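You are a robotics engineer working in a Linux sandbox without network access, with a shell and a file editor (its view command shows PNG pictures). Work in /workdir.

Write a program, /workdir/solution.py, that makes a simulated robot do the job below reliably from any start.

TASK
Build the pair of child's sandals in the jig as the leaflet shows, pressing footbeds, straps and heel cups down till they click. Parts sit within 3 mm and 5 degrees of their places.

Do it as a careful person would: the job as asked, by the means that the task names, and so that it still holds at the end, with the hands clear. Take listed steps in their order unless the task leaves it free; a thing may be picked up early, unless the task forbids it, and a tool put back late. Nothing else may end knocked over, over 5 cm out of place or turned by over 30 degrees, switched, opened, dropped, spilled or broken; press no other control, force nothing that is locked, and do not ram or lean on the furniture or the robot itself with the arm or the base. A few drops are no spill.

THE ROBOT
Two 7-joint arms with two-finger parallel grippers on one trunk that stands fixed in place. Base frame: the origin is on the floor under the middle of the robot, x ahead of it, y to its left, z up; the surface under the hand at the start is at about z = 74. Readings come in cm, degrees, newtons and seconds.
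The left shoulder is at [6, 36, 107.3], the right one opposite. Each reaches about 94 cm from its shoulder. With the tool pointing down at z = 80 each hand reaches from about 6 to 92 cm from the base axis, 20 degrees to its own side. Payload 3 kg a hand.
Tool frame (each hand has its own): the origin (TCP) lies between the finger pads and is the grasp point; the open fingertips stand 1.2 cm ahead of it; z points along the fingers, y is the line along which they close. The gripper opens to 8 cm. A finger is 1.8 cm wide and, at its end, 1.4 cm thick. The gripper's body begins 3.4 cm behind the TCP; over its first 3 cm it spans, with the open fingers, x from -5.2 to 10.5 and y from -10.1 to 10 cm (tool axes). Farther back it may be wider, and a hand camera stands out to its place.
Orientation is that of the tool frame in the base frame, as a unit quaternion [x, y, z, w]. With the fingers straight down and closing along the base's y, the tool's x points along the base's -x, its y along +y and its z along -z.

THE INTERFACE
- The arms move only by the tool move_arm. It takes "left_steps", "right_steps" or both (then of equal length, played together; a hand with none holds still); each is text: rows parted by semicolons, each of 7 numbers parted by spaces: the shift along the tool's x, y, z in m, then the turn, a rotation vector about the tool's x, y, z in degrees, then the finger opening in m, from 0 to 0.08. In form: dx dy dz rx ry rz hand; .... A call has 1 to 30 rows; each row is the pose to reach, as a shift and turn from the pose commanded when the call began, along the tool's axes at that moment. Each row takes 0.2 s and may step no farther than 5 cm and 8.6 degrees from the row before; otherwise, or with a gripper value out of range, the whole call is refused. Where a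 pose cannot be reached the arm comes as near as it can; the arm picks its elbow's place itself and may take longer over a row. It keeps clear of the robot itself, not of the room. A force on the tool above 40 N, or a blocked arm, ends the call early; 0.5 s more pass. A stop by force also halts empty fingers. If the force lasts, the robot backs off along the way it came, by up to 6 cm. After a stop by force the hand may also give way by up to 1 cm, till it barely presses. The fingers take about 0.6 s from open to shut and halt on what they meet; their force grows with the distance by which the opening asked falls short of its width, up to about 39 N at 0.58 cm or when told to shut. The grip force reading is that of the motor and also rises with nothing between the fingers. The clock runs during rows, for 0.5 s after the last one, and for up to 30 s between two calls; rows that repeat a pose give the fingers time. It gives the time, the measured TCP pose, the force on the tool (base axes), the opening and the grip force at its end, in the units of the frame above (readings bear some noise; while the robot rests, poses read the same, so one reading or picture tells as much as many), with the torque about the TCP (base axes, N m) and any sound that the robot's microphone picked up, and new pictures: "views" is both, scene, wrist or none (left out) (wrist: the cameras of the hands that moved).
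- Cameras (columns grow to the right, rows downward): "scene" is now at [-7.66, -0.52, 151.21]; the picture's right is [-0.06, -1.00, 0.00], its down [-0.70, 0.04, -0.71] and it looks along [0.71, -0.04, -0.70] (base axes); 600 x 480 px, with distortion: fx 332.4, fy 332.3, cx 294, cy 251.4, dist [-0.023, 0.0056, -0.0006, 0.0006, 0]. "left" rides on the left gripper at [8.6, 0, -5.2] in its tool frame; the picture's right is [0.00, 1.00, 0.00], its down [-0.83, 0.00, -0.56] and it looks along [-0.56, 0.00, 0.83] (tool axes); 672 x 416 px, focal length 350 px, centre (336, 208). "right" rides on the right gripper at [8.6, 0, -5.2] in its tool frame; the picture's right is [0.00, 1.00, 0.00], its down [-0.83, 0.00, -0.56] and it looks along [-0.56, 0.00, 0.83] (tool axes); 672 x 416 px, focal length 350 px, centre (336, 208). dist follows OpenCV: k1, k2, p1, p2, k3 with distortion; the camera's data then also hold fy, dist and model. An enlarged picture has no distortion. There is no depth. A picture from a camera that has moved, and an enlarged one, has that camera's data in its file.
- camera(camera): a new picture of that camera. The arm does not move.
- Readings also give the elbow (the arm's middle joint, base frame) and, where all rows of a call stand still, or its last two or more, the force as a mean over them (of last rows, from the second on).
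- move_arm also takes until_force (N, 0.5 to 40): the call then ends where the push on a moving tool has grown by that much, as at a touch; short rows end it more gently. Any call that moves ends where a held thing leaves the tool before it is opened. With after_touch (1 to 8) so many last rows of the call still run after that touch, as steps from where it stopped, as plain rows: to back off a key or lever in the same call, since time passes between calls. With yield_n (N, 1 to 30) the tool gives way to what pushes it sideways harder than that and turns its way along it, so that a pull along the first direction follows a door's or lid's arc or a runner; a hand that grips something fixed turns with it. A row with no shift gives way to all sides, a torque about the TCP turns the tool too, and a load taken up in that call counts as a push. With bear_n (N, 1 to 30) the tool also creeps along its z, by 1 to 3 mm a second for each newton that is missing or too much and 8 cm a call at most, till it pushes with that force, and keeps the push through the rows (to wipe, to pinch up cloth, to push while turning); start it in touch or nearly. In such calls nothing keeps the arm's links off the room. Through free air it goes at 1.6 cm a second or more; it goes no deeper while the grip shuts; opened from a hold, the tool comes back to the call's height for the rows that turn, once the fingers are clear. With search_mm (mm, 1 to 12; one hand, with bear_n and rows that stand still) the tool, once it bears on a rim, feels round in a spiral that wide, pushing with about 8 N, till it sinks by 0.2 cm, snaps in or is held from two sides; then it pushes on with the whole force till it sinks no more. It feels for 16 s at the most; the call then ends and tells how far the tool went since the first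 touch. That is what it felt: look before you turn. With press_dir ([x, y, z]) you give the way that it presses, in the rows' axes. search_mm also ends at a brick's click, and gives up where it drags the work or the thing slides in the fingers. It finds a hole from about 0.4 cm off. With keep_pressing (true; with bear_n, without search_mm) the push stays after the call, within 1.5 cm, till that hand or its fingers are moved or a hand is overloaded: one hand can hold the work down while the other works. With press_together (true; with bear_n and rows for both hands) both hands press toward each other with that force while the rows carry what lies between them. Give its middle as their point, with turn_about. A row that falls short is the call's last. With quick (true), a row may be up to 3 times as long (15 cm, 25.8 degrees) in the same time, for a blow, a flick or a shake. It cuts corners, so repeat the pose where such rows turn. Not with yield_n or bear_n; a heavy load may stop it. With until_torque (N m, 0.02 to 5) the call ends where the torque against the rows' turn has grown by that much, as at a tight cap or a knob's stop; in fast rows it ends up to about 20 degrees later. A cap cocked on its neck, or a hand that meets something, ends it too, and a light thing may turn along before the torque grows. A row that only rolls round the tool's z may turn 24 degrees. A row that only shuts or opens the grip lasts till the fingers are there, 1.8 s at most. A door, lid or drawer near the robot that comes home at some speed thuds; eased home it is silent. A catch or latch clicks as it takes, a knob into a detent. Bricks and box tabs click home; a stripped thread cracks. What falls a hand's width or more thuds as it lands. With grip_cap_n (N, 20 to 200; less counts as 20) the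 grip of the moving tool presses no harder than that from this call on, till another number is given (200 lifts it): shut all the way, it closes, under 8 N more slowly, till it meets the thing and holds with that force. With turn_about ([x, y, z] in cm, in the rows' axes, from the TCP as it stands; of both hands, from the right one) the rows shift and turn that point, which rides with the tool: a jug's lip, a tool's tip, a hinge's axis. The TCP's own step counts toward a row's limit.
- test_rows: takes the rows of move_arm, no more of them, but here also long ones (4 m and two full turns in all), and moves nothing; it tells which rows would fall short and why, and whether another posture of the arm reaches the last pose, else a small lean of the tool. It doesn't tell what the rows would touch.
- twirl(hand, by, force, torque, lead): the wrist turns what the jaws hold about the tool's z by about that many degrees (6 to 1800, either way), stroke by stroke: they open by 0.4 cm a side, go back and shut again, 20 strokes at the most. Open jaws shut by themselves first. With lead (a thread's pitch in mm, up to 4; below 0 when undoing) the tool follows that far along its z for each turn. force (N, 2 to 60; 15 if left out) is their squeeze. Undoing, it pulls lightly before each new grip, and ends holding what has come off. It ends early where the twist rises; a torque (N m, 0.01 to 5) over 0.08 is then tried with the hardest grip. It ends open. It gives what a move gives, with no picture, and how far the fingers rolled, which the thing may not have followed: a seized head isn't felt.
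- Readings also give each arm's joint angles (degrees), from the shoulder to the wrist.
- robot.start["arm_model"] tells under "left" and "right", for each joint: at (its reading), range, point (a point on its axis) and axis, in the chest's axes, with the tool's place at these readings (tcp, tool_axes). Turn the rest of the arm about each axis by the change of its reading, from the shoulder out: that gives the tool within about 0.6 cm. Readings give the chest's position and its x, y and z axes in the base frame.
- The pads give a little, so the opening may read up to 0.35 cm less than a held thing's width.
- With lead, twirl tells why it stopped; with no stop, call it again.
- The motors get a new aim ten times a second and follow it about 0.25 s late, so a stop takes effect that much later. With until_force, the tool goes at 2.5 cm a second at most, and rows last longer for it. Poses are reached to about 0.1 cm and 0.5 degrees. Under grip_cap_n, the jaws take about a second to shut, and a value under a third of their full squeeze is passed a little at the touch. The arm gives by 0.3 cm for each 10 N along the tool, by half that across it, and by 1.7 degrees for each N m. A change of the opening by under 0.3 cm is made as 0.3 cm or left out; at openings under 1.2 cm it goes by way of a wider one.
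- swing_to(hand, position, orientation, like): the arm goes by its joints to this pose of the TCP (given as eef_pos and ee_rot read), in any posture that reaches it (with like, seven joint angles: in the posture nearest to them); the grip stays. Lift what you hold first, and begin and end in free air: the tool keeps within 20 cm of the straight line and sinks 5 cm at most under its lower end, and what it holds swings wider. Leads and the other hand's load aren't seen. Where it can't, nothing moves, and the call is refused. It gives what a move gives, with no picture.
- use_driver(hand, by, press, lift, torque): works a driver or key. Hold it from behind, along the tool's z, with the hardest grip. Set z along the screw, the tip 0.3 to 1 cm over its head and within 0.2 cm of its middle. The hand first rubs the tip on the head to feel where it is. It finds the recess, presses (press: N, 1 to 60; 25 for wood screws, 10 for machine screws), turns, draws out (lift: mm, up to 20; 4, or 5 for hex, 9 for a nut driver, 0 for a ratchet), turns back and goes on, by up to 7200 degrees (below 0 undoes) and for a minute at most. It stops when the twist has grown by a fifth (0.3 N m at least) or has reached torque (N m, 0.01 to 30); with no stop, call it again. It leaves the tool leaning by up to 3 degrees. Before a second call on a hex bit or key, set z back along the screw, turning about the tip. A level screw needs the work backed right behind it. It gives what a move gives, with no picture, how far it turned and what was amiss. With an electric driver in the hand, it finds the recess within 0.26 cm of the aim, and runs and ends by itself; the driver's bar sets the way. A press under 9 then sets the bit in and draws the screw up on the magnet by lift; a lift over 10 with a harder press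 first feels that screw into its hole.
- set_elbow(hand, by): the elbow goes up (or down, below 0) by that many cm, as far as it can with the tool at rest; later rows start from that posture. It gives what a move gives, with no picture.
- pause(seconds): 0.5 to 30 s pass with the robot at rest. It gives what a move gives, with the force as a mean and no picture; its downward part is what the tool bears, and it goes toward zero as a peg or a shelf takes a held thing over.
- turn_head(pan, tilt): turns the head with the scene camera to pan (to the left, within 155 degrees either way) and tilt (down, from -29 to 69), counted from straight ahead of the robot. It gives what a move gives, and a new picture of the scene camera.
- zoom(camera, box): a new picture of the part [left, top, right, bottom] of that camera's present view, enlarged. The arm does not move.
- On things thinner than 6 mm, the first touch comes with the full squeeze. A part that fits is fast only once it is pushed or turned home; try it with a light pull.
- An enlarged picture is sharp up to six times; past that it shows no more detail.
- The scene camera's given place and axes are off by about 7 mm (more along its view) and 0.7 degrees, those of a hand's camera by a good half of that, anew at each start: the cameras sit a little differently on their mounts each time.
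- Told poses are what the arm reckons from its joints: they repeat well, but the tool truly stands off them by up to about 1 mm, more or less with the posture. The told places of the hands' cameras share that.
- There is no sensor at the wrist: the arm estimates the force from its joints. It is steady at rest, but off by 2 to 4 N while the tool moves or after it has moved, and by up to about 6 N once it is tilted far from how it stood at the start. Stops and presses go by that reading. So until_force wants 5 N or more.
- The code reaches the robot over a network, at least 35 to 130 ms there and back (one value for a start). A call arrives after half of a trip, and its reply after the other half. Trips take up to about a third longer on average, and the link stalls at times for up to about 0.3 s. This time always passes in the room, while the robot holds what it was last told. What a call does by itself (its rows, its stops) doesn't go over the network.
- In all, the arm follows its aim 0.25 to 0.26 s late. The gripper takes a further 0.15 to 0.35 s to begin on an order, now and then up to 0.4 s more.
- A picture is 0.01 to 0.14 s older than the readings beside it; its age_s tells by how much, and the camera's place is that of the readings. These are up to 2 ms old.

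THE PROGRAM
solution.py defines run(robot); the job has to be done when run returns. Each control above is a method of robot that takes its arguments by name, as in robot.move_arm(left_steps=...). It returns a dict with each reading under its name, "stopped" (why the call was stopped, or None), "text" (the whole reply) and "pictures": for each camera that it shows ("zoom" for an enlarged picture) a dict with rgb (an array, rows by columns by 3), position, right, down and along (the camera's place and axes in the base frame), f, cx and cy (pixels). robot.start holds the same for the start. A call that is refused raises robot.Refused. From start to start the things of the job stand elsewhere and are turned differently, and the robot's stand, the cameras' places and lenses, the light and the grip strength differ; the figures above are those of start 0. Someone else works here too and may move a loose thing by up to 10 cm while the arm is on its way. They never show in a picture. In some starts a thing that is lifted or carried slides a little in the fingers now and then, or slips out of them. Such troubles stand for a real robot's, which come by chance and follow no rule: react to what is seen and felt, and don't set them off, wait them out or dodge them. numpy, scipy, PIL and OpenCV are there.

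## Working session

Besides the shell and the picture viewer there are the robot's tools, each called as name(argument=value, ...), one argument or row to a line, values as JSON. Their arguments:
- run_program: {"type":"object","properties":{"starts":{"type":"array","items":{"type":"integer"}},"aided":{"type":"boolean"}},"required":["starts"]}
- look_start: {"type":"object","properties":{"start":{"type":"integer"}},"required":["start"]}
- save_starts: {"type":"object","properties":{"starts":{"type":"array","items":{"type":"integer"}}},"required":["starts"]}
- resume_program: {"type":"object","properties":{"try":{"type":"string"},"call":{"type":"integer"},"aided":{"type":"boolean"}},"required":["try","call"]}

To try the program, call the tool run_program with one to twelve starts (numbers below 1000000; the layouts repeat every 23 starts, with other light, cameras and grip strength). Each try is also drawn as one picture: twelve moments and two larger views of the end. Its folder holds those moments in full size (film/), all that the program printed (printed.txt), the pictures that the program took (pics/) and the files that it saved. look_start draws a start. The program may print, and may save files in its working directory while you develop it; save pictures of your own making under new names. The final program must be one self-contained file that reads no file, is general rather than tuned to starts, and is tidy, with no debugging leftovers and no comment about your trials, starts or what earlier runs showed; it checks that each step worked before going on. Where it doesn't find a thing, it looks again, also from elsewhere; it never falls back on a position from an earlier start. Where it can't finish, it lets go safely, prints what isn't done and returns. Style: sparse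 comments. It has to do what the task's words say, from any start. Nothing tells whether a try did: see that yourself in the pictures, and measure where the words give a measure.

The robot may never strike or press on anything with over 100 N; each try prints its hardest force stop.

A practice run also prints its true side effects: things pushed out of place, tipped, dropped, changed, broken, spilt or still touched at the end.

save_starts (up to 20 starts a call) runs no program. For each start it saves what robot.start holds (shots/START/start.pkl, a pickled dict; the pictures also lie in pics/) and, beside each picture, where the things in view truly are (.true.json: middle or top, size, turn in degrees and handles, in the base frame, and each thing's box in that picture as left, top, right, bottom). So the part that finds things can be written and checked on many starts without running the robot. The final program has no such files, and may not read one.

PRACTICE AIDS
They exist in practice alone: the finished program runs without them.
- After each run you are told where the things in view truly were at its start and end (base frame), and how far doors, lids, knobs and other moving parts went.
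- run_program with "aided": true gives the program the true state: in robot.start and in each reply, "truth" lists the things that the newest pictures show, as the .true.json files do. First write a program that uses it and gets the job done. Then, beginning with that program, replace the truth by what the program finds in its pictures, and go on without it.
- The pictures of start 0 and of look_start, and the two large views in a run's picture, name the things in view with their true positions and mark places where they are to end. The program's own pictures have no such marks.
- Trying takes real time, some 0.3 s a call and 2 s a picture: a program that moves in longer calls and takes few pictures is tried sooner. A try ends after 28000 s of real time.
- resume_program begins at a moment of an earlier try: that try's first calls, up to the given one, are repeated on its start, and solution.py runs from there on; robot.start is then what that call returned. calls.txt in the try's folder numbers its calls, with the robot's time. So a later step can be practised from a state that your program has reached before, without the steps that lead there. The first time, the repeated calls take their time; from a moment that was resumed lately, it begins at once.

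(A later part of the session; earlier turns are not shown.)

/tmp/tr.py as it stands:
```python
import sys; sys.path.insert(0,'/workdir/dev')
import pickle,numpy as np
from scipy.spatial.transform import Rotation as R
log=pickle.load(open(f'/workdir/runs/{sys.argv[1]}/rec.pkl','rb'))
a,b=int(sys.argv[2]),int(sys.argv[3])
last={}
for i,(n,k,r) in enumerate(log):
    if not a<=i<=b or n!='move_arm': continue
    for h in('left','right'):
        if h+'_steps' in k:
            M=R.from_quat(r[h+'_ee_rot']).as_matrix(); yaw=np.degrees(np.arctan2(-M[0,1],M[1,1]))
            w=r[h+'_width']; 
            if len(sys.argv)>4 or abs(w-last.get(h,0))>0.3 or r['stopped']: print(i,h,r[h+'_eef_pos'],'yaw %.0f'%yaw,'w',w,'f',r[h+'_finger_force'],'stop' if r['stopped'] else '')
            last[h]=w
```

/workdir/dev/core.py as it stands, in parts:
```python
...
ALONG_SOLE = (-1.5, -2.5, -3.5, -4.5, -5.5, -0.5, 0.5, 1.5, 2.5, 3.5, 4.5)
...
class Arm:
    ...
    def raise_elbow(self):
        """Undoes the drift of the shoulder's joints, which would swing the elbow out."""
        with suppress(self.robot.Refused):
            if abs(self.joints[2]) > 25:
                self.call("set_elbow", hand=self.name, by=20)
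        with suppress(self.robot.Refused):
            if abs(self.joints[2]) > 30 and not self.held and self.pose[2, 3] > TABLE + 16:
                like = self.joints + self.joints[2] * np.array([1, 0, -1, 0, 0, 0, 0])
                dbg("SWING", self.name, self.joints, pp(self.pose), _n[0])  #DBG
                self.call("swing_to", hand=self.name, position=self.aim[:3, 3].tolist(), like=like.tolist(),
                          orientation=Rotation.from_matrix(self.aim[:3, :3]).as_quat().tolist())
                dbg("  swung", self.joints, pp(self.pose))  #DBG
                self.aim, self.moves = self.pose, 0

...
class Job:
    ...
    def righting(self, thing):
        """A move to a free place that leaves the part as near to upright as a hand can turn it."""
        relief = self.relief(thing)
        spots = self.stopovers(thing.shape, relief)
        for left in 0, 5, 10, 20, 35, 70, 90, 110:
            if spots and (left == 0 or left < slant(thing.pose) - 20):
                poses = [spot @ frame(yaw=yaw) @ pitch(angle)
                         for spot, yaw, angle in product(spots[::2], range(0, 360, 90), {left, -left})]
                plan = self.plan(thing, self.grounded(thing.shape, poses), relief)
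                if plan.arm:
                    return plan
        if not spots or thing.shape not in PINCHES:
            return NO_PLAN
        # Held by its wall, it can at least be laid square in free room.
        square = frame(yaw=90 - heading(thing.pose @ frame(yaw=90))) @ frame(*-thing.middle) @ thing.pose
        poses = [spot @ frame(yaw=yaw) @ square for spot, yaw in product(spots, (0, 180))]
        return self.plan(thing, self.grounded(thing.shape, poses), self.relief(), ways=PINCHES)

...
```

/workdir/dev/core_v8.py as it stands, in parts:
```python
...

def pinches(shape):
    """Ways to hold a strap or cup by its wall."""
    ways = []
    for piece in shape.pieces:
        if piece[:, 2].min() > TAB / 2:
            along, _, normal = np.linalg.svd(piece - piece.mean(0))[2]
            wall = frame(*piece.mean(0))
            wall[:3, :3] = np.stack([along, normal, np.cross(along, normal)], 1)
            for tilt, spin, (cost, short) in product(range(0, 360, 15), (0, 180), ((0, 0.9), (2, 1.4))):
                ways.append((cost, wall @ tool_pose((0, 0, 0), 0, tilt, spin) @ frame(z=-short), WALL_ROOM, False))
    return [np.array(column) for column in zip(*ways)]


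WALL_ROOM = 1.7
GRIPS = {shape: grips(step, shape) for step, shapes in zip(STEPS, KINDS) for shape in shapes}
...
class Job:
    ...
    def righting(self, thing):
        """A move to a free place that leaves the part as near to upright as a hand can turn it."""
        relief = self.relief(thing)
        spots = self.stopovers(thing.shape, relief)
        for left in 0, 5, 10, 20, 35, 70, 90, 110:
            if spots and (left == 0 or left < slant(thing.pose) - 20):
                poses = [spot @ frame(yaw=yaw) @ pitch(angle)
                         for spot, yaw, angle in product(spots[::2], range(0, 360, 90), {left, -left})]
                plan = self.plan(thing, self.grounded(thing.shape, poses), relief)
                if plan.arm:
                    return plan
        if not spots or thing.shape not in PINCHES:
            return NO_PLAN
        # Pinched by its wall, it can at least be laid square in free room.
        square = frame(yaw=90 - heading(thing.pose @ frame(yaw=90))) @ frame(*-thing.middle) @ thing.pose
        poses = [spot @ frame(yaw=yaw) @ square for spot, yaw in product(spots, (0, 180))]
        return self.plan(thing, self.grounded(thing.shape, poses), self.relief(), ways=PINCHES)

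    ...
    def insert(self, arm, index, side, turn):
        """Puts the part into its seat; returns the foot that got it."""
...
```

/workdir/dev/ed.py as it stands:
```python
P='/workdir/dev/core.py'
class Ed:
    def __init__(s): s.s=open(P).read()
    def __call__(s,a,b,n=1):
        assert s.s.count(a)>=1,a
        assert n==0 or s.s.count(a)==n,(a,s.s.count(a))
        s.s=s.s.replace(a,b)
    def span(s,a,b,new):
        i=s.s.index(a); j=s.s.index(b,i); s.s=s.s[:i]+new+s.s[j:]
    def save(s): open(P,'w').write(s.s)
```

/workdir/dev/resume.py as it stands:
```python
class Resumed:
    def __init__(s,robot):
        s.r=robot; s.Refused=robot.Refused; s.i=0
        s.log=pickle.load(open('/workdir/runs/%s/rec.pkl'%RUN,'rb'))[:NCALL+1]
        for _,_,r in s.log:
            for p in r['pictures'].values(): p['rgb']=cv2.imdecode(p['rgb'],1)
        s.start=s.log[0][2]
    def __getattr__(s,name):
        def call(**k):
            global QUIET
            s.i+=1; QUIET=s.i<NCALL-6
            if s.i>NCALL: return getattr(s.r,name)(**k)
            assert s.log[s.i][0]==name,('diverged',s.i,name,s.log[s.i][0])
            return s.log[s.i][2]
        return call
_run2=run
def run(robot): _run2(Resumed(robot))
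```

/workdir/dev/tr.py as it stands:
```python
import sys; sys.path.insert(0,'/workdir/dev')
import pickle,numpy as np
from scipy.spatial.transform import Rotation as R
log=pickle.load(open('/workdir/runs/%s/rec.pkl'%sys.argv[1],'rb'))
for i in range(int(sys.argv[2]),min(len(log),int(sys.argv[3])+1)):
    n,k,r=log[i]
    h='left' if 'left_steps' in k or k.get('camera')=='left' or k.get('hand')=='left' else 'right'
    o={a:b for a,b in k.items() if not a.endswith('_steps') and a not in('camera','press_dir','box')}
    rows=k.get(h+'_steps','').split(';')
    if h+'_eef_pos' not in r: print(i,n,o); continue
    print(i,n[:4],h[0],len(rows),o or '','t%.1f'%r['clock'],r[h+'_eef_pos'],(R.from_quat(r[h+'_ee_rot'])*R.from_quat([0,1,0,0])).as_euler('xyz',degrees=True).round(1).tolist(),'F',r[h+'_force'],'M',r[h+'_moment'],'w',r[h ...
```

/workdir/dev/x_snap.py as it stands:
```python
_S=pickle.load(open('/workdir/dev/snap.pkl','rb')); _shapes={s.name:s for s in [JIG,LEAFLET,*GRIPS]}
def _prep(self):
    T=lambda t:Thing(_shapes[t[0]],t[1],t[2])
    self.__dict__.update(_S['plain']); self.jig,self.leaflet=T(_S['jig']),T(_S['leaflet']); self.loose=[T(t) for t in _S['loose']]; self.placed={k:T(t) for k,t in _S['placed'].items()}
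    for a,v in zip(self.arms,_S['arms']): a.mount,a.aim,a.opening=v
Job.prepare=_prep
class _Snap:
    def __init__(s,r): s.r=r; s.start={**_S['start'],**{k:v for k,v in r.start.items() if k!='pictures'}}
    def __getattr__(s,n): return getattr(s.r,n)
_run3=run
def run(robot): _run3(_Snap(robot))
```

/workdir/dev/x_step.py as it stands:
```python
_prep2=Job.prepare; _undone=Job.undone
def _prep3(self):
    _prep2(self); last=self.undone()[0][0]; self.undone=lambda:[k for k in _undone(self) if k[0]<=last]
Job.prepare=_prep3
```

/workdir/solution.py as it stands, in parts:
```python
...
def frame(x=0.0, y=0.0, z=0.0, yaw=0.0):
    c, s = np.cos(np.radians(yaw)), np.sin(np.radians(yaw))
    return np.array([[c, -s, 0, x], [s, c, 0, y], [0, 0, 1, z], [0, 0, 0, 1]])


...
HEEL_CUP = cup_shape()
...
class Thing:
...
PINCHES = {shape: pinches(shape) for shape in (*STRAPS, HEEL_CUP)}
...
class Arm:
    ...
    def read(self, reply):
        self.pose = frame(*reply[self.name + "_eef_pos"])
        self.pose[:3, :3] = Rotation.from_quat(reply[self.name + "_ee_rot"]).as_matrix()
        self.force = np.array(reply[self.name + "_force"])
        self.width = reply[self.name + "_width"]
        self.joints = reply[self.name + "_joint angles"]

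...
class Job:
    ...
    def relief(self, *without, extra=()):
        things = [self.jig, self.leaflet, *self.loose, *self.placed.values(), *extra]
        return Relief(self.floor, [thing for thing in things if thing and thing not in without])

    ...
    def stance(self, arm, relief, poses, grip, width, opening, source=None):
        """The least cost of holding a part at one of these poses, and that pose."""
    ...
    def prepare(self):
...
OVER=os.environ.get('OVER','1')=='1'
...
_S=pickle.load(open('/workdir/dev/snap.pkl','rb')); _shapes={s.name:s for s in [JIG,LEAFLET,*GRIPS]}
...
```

resume_program(
  try="036_start51",
  call=368,
)

```text
start 51: the program ran to its end; ended at 1032 s after 151 calls; force stops 0; side effects: none; picture: runs/039_start51/film.png
truly, at the start (base frame, cm): white left-foot outsole middle [69.7, 24.9, 74.8], turned -91.0 degrees; blue heel pad middle [56.3, 27.6, 74.8], turned -104.0 degrees; white right-foot outsole middle [66.4, 14.7, 74.8], turned -102.0 degrees; blue heel pad middle [61.5, 32.0, 74.8], turned -60.0 degrees; yellow left-foot footbed middle [68.1, -21.3, 74.6], turned -85.0 degrees; pink toe strap middle [82.6, 21.5, 75.9], turned -97.0 degrees; teal instep strap middle [81.6, -19.7, 76.4], turned -91.0 degrees; purple heel cup middle [66.7, -44.5, 75.7], turned -111.0 degrees; yellow right-foot footbed middle [67.8, -33.7, 74.6], turned -92.0 degrees; pink toe strap middle [83.0, 11.9, 75.9], turned -75.0 degrees; teal instep strap middle [80.5, -36.2, 76.4], turned -113.0 degrees; purple heel cup middle [87.3, -37.4, 75.7], turned -56.0 degrees; door lever middle [36.6, 62.9, 102.1], turned to -0.0 degrees (shut 0.0, open 40.0); sandal leaflet middle [97.6, -0.7, 87.3], turned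 -93.0 degrees
truly, at the end (base frame, cm): white left-foot outsole middle [73.7, 0.3, 75.6], turned -89.0 degrees; blue heel pad middle [68.5, 0.2, 76.2], turned -122.0 degrees; white right-foot outsole middle [73.8, -10.3, 75.6], turned -90.0 degrees; blue heel pad middle [68.7, -10.2, 76.2], turned -57.0 degrees; yellow left-foot footbed middle [73.7, 0.3, 76.4], turned -90.0 degrees; pink toe strap middle [77.3, 0.2, 78.1], turned -90.0 degrees; teal instep strap middle [73.1, 0.2, 78.6], turned -90.0 degrees; purple heel cup middle [67.6, 0.2, 77.9], turned -90.0 degrees; yellow right-foot footbed middle [73.8, -10.3, 76.4], turned -90.0 degrees; pink toe strap middle [77.4, -10.2, 78.1], turned -90.0 degrees; teal instep strap middle [73.2, -10.3, 78.6], turned -90.0 degrees; purple heel cup middle [67.7, -10.3, 77.9], turned -90.0 degrees; door lever middle [36.6, 62.9, 102.1], turned to -0.0 degrees (shut 0.0, open 40.0)
truly, parts that move: door lever turns from 0 (shut) to 40 (open) degrees: -0 at the start, -0 to -0 on the way, -0 at the end
SWING left [30.1, 8.7, -33.6, 127.1, 6.7, 46.0, -7.9] [60.1, 39.0, 95.9, 180.0, -0.1, 180.0] 2
  swung [1.9, 7.1, -5.2, 127.2, 0.9, 45.8, -3.9] [60.0, 39.1, 96.0, 180.0, -0.1, 180.0]
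DRAG heel cup [74.2, -15.6, 75.1] [-0.5, -0.9, 0.0] 0 90
DRAG heel cup [75.3, -19.8, 74.3] [-0.9, -0.5, 0.0] 0 90
DRAG heel cup [71.8, -21.0, 74.3] [-1.0, -0.3, 0.0] 0 90
Setback: the fingers did not get the heel cup
cpu 41 calls 151
```

```bash
cd /workdir && cut -c1-200 runs/039_start51/log.txt | grep -v "^sits\|^sandal" | head -40; ls runs/039_start51/dbg | tr '\n' ' '
```

```text
SWING left [30.1, 8.7, -33.6, 127.1, 6.7, 46.0, -7.9] [60.07, 39.0, 95.93, 180.0, -0.11, 180.0] 2
  swung [1.9, 7.1, -5.2, 127.2, 0.9, 45.8, -3.9] [60.01, 39.07, 96.03, 180.0, -0.11, 180.0]
EXAMINED heel cup [72.26, -19.71, 75.26] 3 heel cup [70.23, -19.33, 74.64, 37.59, 89.66, 28.53] 0.98 16
DRAG heel cup [74.24, -15.57, 75.08] [-0.5, -0.87, 0.0] 0 90
EXAMINED heel cup [71.9, -22.04, 75.07] 3 heel cup [69.73, -22.07, 74.64, 145.76, 89.79, 146.95] 0.99 29
DRAG heel cup [75.35, -19.78, 74.31] [-0.87, -0.5, 0.0] 0 90
EXAMINED heel cup [67.8, -22.23, 75.27] 3 heel cup [65.79, -21.77, 74.63, 50.39, 89.8, 38.85] 0.98 42
DRAG heel cup [71.78, -20.95, 74.31] [-0.97, -0.26, 0.0] 0 90
EXAMINED heel cup [63.64, -21.19, 75.4] 3 heel cup [62.02, -20.03, 74.63, 34.28, 89.7, 2.46] 0.98 56
PLAN heel cup 1 24.43 True right [-1.01, 2.98, 45.0, 180.0] 5.88 56
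RIGHTING 89.75 0.0 True
pick heel cup right [61.99, -19.98, 74.67, 9.36, 89.91, -22.58] 0.79
  gripped [0.03, 0.02, -0.01, 0.43, 0.09, -0.49] 0.85 3.24 -0.0
  grip 1 [0.03, 0.0, 0.02, -0.11, -0.23, -0.26] 0.92 14.9 4.42 -0.01 70
  base left footbed [0.02, -0.02, -0.06, -0.02, 0.01, -0.05] 0.9
  grip 1 [0.0, -0.02, -0.03, -0.05, -0.08, 0.22] 0.94 15.47 4.42 -0.01 73
  base left footbed [-0.04, 0.0, -0.04, 0.02, 0.02, 0.01] 0.94
     [76] stopped in row 13 (right hand): force
  in [0.04, 0.06, 0.12, 0.06, -0.28, -0.04] [-1.0, -0.7, -0.1]
     [78] heard: snap | stopped in row 11 (right hand): force
  pressed 18 [-0.04, 0.05, 0.01] [-1.6, -0.2, 1.2]
  centred [0.02, 0.04, 0.02, -0.04, -0.17, -0.08] [-2.5, -0.4, 1.9]
  base left footbed [0.09, 0.02, -0.06, -0.0, -0.07, -0.1] 0.98
PLAN heel cup -1 4.99 True right [-0.4, 2.94, 20.0, 180.0] 5.88 82
pick heel cup right [87.95, -36.9, 73.95, -0.03, 0.08, 33.97] 0.99
TROUBLE the fingers did not get the heel cup 91
EXAMINED heel cup [92.18, -32.74, 75.38] 3 heel cup [92.89, -32.73, 73.93, -0.2, 0.43, 11.62] 0.99 105
AUDIT [] [(5, -1)]
PLAN heel cup -1 15.72 True right [-0.95, 2.99, 30.0, 180.0] 5.88 112
pick heel cup right [92.95, -32.72, 73.95, 0.03, 0.12, 11.76] 0.94
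  gripped [0.16, 0.03, -0.03, 0.09, -0.13, 0.16] 0.97 3.24 -0.01
  grip 1 [-0.02, -0.01, 0.02, -0.04, -0.12, -0.2] 0.9 13.1 4.44 -0.0 125
  base right footbed [0.02, -0.05, -0.04, -0.0, -0.02, -0.16] 0.93
  grip 1 [-0.01, 0.0, 0.0, -0.0, 0.03, 0.1] 0.97 13.72 4.44 -0.01 128
  base right footbed [0.02, 0.01, -0.06, 0.0, -0.04, -0.08] 0.95
     [131] stopped in row 11 (right hand): force
  in [-0.03, -0.02, 0.11, 0.13, -0.09, 0.09] [-1.0, -0.5, 1.7]
     [133] heard: snap | stopped in row 11 (right hand): force
  pressed 18 [0.0, -0.0, -0.03] [-0.4, 0.4, 1.8]
  centred [-0.02, -0.05, -0.03, 0.13, -0.45, 0.09] [1.7, 1.7, 2.7]
008.jpg 011.jpg 014.jpg 016.jpg 024.jpg 027.jpg 029.jpg 037.jpg 040.jpg 042.jpg 051.jpg 054.jpg 056.jpg 059.jpg 061.jpg 065.jpg 070.jpg 073.jpg 082.jpg 085.jpg 087.jpg 100.jpg 103.jpg 105.jpg 107.jpg 110.jpg 112.jpg 114.jpg 116.jpg 120.jpg 125.jpg 128.jpg 137.jpg 141.jpg 144.jpg 146.jpg 
```

```bash
cd /workdir && cat > /tmp/t2.py <<'E'
import types,time,os,sys
os.environ.update(OVER='0',REPLAY='1'); os.makedirs('/tmp/rp',exist_ok=True); os.chdir('/tmp/rp')
exec(open('/workdir/solution.py').read())
job=Job(types.SimpleNamespace(start=_S['start'],Refused=KeyError)); job.prepare()
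for v in ([70.23, -19.33, 74.64, 37.59, 89.66, 28.53],[69.73, -22.07, 74.64, 145.76, 89.79, 146.95],[65.79, -21.77, 74.63, 50.39, 89.8, 38.85]):
    P=frame(*v[:3]); P[:3,:3]=Rotation.from_euler('xyz',v[3:],degrees=True).as_matrix()
    t=Thing(HEEL_CUP,P); job.loose.append(t)
    c,h,w,f=PINCHES[HEEL_CUP]
    for name,rel in ('with',job.relief()),('without',job.relief(t)):
        ok=[i for i in range(len(c)) if (P@h[i])[2,2]<-0.5 and job.stance(job.arms[1],rel,[P],h[i],w[i],w[i]+0.6)[1] is not None]
        print(name,len(ok),Counter(np.round(w[ok],1).tolist()))
    job.loose.remove(t)
E
python3 /tmp/t2.py
```

```text
with 0 Counter()
without 224 Counter({2.6: 197, 1.7: 27})
with 0 Counter()
without 291 Counter({2.6: 243, 1.7: 48})
with 0 Counter()
without 294 Counter({2.6: 236, 1.7: 58})
```

```bash
cd /workdir && python3 - <<'E'
import sys; sys.path.insert(0,'/workdir/dev')
from ed import Ed
e=Ed(); old=open('/workdir/dev/core_v8.py').read()
e.span('def pinches(shape):','WALL_ROOM = 1.7',old[old.index('def pinches(shape):'):old.index('WALL_ROOM = 1.7')])
e('# Held by its wall','# Pinched by its wall')
e.save()
E
python3 dev/tr.py 036_start56 54 62 | cut -c1-100;  python3 dev/tr.py 036_start57 53 61 | cut -c1-100
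```

```text
54 move l 4  t94.7 [70.76, 10.55, 86.06] [0.2, -0.0, 8.6] F [-0.5, -0.4, 0.2] M [0.07, -0.19, -0.06]
55 move l 3 {'grip_cap_n': 20} t95.8 [70.76, 10.55, 86.06] [0.2, -0.0, 8.6] F [-0.4, -0.5, 0.3] M [0
56 move l 3 {'grip_cap_n': 20} t97.8 [70.76, 10.55, 86.06] [0.2, -0.0, 8.6] F [-0.5, -0.6, 0.3] M [0
57 move r 3 {'grip_cap_n': 20} t102.8 [59.99, -38.99, 95.99] [-0.0, -0.3, 0.1] F [-0.3, 0.9, -0.1] M
58 move r 3 {'grip_cap_n': 20} t104.8 [59.99, -38.99, 95.99] [-0.0, -0.3, 0.1] F [-0.3, 0.9, -0.1] M
59 move l 9  t107.1 [60.0, 25.04, 100.03] [0.2, -3.0, 0.2] F [0.2, -1.7, 1.8] M [0.22, -0.14, -0.08]
60 camera {}
61 move l 30  t114.3 [68.54, 12.75, 93.98] [9.8, 16.4, -161.3] F [-0.7, 0.5, 0.5] M [0.04, -0.12, -0
62 move l 11  t117.0 [70.07, 10.44, 92.87] [0.3, 21.8, 167.4] F [-0.7, 0.6, 0.1] M [-0.05, -0.27, -0
53 move l 4  t93.3 [73.79, 0.62, 84.26] [0.2, -10.0, -2.0] F [0.0, -0.7, 2.9] M [0.13, -0.03, 0.03] 
54 move l 3  t94.5 [73.87, 0.62, 87.05] [0.2, -10.0, -2.0] F [1.6, -0.8, 2.6] M [-0.03, 0.07, -0.12]
55 move l 3 {'grip_cap_n': 20} t95.6 [73.87, 0.61, 87.03] [0.2, -10.0, -2.0] F [1.7, -0.9, 2.4] M [-
56 move l 3 {'grip_cap_n': 20} t97.4 [73.87, 0.61, 87.03] [0.2, -10.0, -2.0] F [1.7, -0.8, 2.5] M [-
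57 move r 3 {'grip_cap_n': 20} t101.3 [60.0, -39.01, 96.07] [-0.1, -0.0, -0.2] F [-0.7, 1.7, 0.0] M 
58 move r 3 {'grip_cap_n': 20} t103.3 [60.0, -39.01, 96.07] [-0.1, -0.0, -0.2] F [-0.7, 1.7, 0.0] M 
59 move l 11  t106.0 [59.97, 25.02, 100.02] [0.1, -3.2, 0.2] F [-1.0, -0.6, 2.5] M [0.01, -0.19, 0.0
60 camera {}
61 move l 6  t108.4 [59.94, 39.03, 95.97] [0.0, 0.2, 0.0] F [1.1, -0.4, 1.9] M [0.0, 0.1, 0.05] w 8.
```

```bash
cd /workdir && python3 - <<'E'
import sys; sys.path.insert(0,'/workdir/dev')
from ed import Ed
e=Ed()
e('/ shape.radius + 1.5 * rank ** 2','/ shape.radius + (14 if shape.flat else 1.5) * rank ** 2')
e('(), (0.22,), ALONG_SOLE','(), (0.22, 0.58), ALONG_SOLE')
e('(3, 0)), (0.25,), ALONG_SOLE','(3, 0)), (0.25, 0.65), ALONG_SOLE')
e.save()
E
python3 dev/snap.py 036_start57 58; python3 dev/build.py dev/x_snap.py dev/x_step.py
```

```text
[('right outsole', [65.3, 13.6, 75.1]), ('heel pad', [67.5, 31.8, 74.9]), ('heel pad', [85.3, 30.9, 74.9]), ('left footbed', [65.7, -21.9, 74.7]), ('right footbed', [64.4, -35.5, 74.7]), ('toe strap', [84.0, 24.4, 75.8]), ('toe strap', [84.0, 13.6, 75.8]), ('instep strap', [85.9, -35.6, 76.4]), ('instep strap', [78.1, -27.4, 76.4]), ('heel cup', [81.5, -42.4, 75.8]), ('heel cup', [78.9, -34.9, 75.8])] [(0, 1)]
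```

resume_program(
  try="036_start57",
  call=58,
)

```text
start 57: the program ran to its end; ended at 235 s after 69 calls; force stops 0; side effects: none; picture: runs/040_start57/film.png
truly, at the start (base frame, cm): white left-foot outsole middle [68.0, 22.3, 74.8], turned -85.0 degrees; blue heel pad middle [67.6, 31.9, 74.8], turned -98.0 degrees; white right-foot outsole middle [65.4, 13.5, 74.8], turned -91.0 degrees; blue heel pad middle [85.4, 31.0, 74.8], turned -107.0 degrees; yellow left-foot footbed middle [65.6, -22.1, 74.6], turned -110.0 degrees; pink toe strap middle [84.2, 24.4, 75.9], turned -110.0 degrees; teal instep strap middle [77.8, -27.6, 76.4], turned -115.0 degrees; purple heel cup middle [78.9, -35.4, 75.7], turned -102.0 degrees; yellow right-foot footbed middle [64.3, -35.6, 74.6], turned -80.0 degrees; pink toe strap middle [84.1, 13.5, 75.9], turned -125.0 degrees; teal instep strap middle [85.5, -35.7, 76.4], turned -59.0 degrees; purple heel cup middle [81.5, -42.9, 75.7], turned -117.0 degrees; door lever middle [39.9, 61.2, 102.1], turned to -0.0 degrees (shut 0.0, open 40.0)
truly, at the end (base frame, cm): white left-foot outsole middle [76.1, -2.0, 75.6], turned -90.0 degrees; blue heel pad middle [67.6, 31.9, 74.8], turned -98.0 degrees; white right-foot outsole middle [76.2, -12.5, 75.6], turned -90.0 degrees; blue heel pad middle [85.4, 31.0, 74.8], turned -107.0 degrees; yellow left-foot footbed middle [65.6, -22.1, 74.6], turned -110.0 degrees; pink toe strap middle [84.2, 24.4, 75.9], turned -110.0 degrees; teal instep strap middle [77.8, -27.6, 76.4], turned -115.0 degrees; purple heel cup middle [78.9, -35.4, 75.7], turned -102.0 degrees; yellow right-foot footbed middle [64.3, -35.6, 74.6], turned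 -80.0 degrees; pink toe strap middle [84.1, 13.5, 75.9], turned -125.0 degrees; teal instep strap middle [85.5, -35.7, 76.4], turned -59.0 degrees; purple heel cup middle [81.5, -42.9, 75.7], turned -117.0 degrees; door lever middle [39.9, 61.2, 102.1], turned to -0.0 degrees (shut 0.0, open 40.0)
truly, parts that move: door lever turns from 0 (shut) to 40 (open) degrees: -0 at the start, -0 to -0 on the way, -0 at the end
SWING right [-39.5, 8.7, 36.7, 127.2, -7.4, 46.1, 2.3] [60.0, -39.0, 96.1, -179.9, 0.0, 179.8] 4
  swung [-9.5, 7.1, 6.4, 127.4, -1.1, 45.6, -2.1] [60.0, -39.0, 96.0, 180.0, 0.0, 179.8]
cpu 12 calls 69
```

```bash
cd /workdir && sed -i 's/if abs(self.joints\[2\]) > 30 and not self.held/if abs(self.joints[2]) > 40 and not self.held/' dev/core.py; python3 dev/tr.py 040_start57 3 6 | cut -c1-60,200-330; python3 dev/tr.py 038_start52 1 3 | sed 's/{.*}//' | cut -c1-100; cat dev/t_plan.py; (OVER=0 timeout 560 python3 dev/t_plan.py 0 1 2 3 4 5 6 7 8 9 10 > /tmp/p1.txt 2>&1 &); OVER=0 timeout 560 python3 dev/t_plan.py 11 12 13 14 16 17 18 19 20 21 22 > /tmp/p2.txt 2>&1; sleep 5; cut -c1-330 /tmp/p1.txt /tmp/p2.txt
```

```text
3 move l 6  t108.5 [59.99, 39.0, 95.98] [0.0, 0.0, -0.2] F [
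4 set_ r 1 {'hand': 'right', 'by': 20} t109.3 [59.98, -39.01
5 swin r 1 {'hand': 'right', 'position': [60.0, -39.006, 96.99994943780563, 0.0]} t111.0 [60.0, -39.0, 95.99] [0.0, 0.0, -0.2] F [0.3, 0.0, -0.4] M [0.11, 0.17, 0.04] w 7.95 0.1  
6 move r 30  t117.5 [70.03, -7.63, 93.39] [-10.4, 14.9, 160.
1 set_ l 1  t622.7 [58.06, 18.24, 95.26] [-0.8, -7.1, -51.2] F [-0.4, 0.6, 1.0] M [-0.04, 0.23, 0.1]
2 swin l 1  t627.2 [58.03, 18.3, 95.24] [-0.5, -7.0, -51.4] F [0.3, 0.2, 2.5] M [0.15, 0.16, 0.01] w
3 move l 12  t630.2 [60.09, 24.99, 99.94] [-0.3, -2.9, 0.1] F [-0.5, -1.8, 1.6] M [0.24, 0.06, -0.02
"""plans every layout offline from the true poses; optional jitter of one part"""
import sys,os,pickle,json,time,types; sys.path.insert(0,'/workdir/dev')
import numpy as np,replay
g=replay.module(); globals().update({k:v for k,v in g.items() if not k.startswith('__')}); os.makedirs('/tmp/rp',exist_ok=True); os.chdir('/tmp/rp')
names=['outsole','pad','footbed','toe','instep','cup']
def setup(s):
    st=pickle.load(open(f'/workdir/shots/{s}/start.pkl','rb'));rb=types.SimpleNamespace(start=st,Refused=KeyError)
    job=Job(rb); T={}
    for c in ('scene','left','right'):
        for o in json.load(open(f'/workdir/shots/{s}/pics/000_{c}.true.json'))['things']: T[(o['name'],tuple(o['centre']))]=o
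    for o in T.values():
        for i,n in enumerate(names):
            if n in o['name']:
                sh=STEPS[i].shapes[-1 if 'right' in o['name'] else 1]
                job.loose.append(Thing(sh,frame(*o['centre'][:2],74,o['yaw']+90)@frame(*-sh.middle[:2])))
    best=None
    for arm in job.arms:
        shot=Shot(st['pictures'][arm.name],arm)
        for blob,_ in shot.blobs(JIG,74.8):
            _,pose=shot.match(JIG,blob,74.4,[frame(yaw=y) for y in range(-20,21,4)])[0]
            f=fit([shot],JIG,pose,(1,1,.5,.5,.5,5),1.)
            if abs(f.pose[1,3])<25 and (best is None or f.quality>best[0].quality): best=(f,shot)
    job.jig=Thing(JIG,upright(best[0].pose,74.8)); job.find_leaflet([Shot(st['pictures'][a.name],a) for a in job.arms])
    job.room=(min(job.room[0],job.jig.pose[1,3]-61),max(job.room[1],job.jig.pose[1,3]+60))
    job.field=cv2.convexHull(np.vstack([t.points[:,:2] for t in [job.jig,*job.loose]]).astype(np.float32))
    return job
def simulate(job):
    out=[]
    for i in range(6):
        for _ in range(6):
            if not job.open_sides(i): break
            try:
                side,thing,plan,direct=job.choose(i)
                if not plan.arm: raise Trouble('no plan')
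            except Trouble as e:
                out.append('FAIL '+str(e)+str([t.middle.round() for t in job.lying(i)]))
                for side in job.open_sides(i): job.placed[i,side]=Thing(STEPS[i].shapes[side],job.seat(i,side))
                job.loose=[t for t in job.loose if t not in job.lying(i)]; break
            out.append('%s%s%.0f%s'%(names[i][:2],plan.arm.name[0].upper(),plan.cost,('' if direct else '>')+('T' if i in (3,4) and apart(plan.source,plan.goal)[1]>100 else '')))
            job.loose.remove(thing)
            if direct: job.placed[i,side]=Thing(thing.shape,job.seat(i,side))
            else: job.loose.append(Thing(thing.shape,plan.goal))
    return out
if __name__=='__main__':
  g['dbg']=lambda *a:None
  for s in map(int,sys.argv[1:]):
    job=setup(s); t0=time.time(); out=simulate(job)
    print(s,pp(job.jig.pose)[[0,1,5]].round(),(inv(job.jig.pose)@job.leaflet.pose)[:2,3].round(),'%.0fs'%(time.time()-t0),*out,flush=True)
0 [74. -4.  1.] [ 17. -13.] 2s ouL1 ouR1 paL0 paL0 foR1 foR1 toL22 toL15 inR9 inR2 cuR1 cuR3
1 [75. -8.  0.] [15. 11.] 5s ouL1 ouR1 paL0 paL2 foR7 foR1 toL2> toL5 toR1 inR14 inR6 cuR1 cuR1
2 [75. -1.  5.] [16. -9.] 2s ouL1 ouR3 paL0 paL0 foR1 foR1 toL12 toL2 inR3 inR3 cuR1 cuR1
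3 [75.  3.  6.] [16.  4.] 1s ouL1 ouL3 paL0 paL0 foR9 foR1 toL1 toL6 inR13 inR5 cuR1 cuR1
4 [75. -6. -0.] [16.  7.] 3s ouL1 ouR1 paL0 paL1 foR5 foR1 toL4 toL2> toR1 inR10> inR1 inL2 cuR1 cuR1
5 [73. -5.  1.] [15.  5.] 1s ouL1 ouR2 paL0 paL0 foR2 foR1 toL2 toL12 inR4 inR2 cuR1 cuR5
6 [74. -2.  4.] [20. -4.] 1s ouL1 ouR1 paL0 paL0 foR1 foR1 toL1 toL10 inR1 inR2 cuR1 cuR1
7 [ 75. -10.  -4.] [14. -3.] 3s ouL2 ouR2 paL0 paL3 foR1 foR1 toL15 toL4> toR1 inR4 inR3 cuR1 cuR1
8 [75. -4.  2.] [15.  0.] 6s ouL1 ouR9 paL0 paL1 foR1 foR1 toL2> toL3 toR1 inR15 inR29 cuR1 cuR1
9 [ 76. -12.  -3.] [14.  4.] 6s ouR2 ouR1 paL0 paL6 foR3 foR1 toR19 toL12 inR8> inR1 inR2 cuR1 cuR1
10 [76. -1.  4.] [14. -2.] 2s ouL1 ouR3 paL0 paL1 foR4 foR1 toL15 toL3 inR1 inR7 cuR1 cuR1
11 [76. -7. -0.] [15.  4.] 2s ouL5 ouR1 paL0 paL3 foR3 foR1 toL6 toL4> toR1 inR1 inR2 cuR1 cuR1
12 [75.  1.  4.] [15. 10.] 3s ouL1 ouR2 paL0 paL1 foR2 foR1 toL9 toL1 inR22> inR1 inR2 cuR1 cuR1
13 [74. -9. -3.] [17.  6.] 2s ouL1 ouR2 paL0 paL2 foR1 foR1 toL6> toL5 toR1 inR1 inR5 cuR1 cuR1
14 [75. -9. -2.] [17.  5.] 3s ouL1 ouR1 paL0 paL3 foR3 foR1 toL6 toL9> toR1 inR1 inR2 cuR1 cuR2
16 [ 73. -10.  -3.] [17.  8.] 2s ouL1 ouR3 paL0 paR0 foR4 foR1 toL5> toL5 toR1 inR1 inR2 cuR1 cuR1
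17 [76. -3.  2.] [20. -2.] 2s ouL1 ouR6 paL0 paL1 foR2 foR1 toL24 toL3 inR6 inR2 cuR1 cuR1
18 [ 74. -14.  -7.] [18.  2.] 3s ouL3 ouR1 paL0 paR0 foR3 foR1 toR20 toL12 inR1 inR2 cuR1 cuR1
19 [ 76. -13.  -4.] [13.  5.] 6s ouR2 ouR19 paL1 paL7 foR1 foR1 toL10> toL14 toR1 inR5 inR2 cuR1 cuR8
20 [74. -3.  2.] [13. 10.] 2s ouL1 ouR1 paL0 paL0 foR2 foR1 toL2 toL11 inR6 inR9 cuR1 cuR1
21 [75. -2.  4.] [16. -2.] 3s ouL1 ouR3 paL0 paL0 foR3 foR1 toL12 toL2 inR14 inR3 cuR1 cuR1
22 [75.  3.  6.] [18. -1.] 2s ouL1 ouL11 paL0 paL0 foR3 foR1 toL13 toL6 inR20 inR3 cuR1 cuR1
```

```bash
cd /workdir && python3 dev/build.py final && wc -l solution.py && awk 'length>120' solution.py | wc -l
```

```text
unused {'outsole_shape', 'footbed_shape', 'pinches', 'grips'} set()
1808 solution.py
0
```

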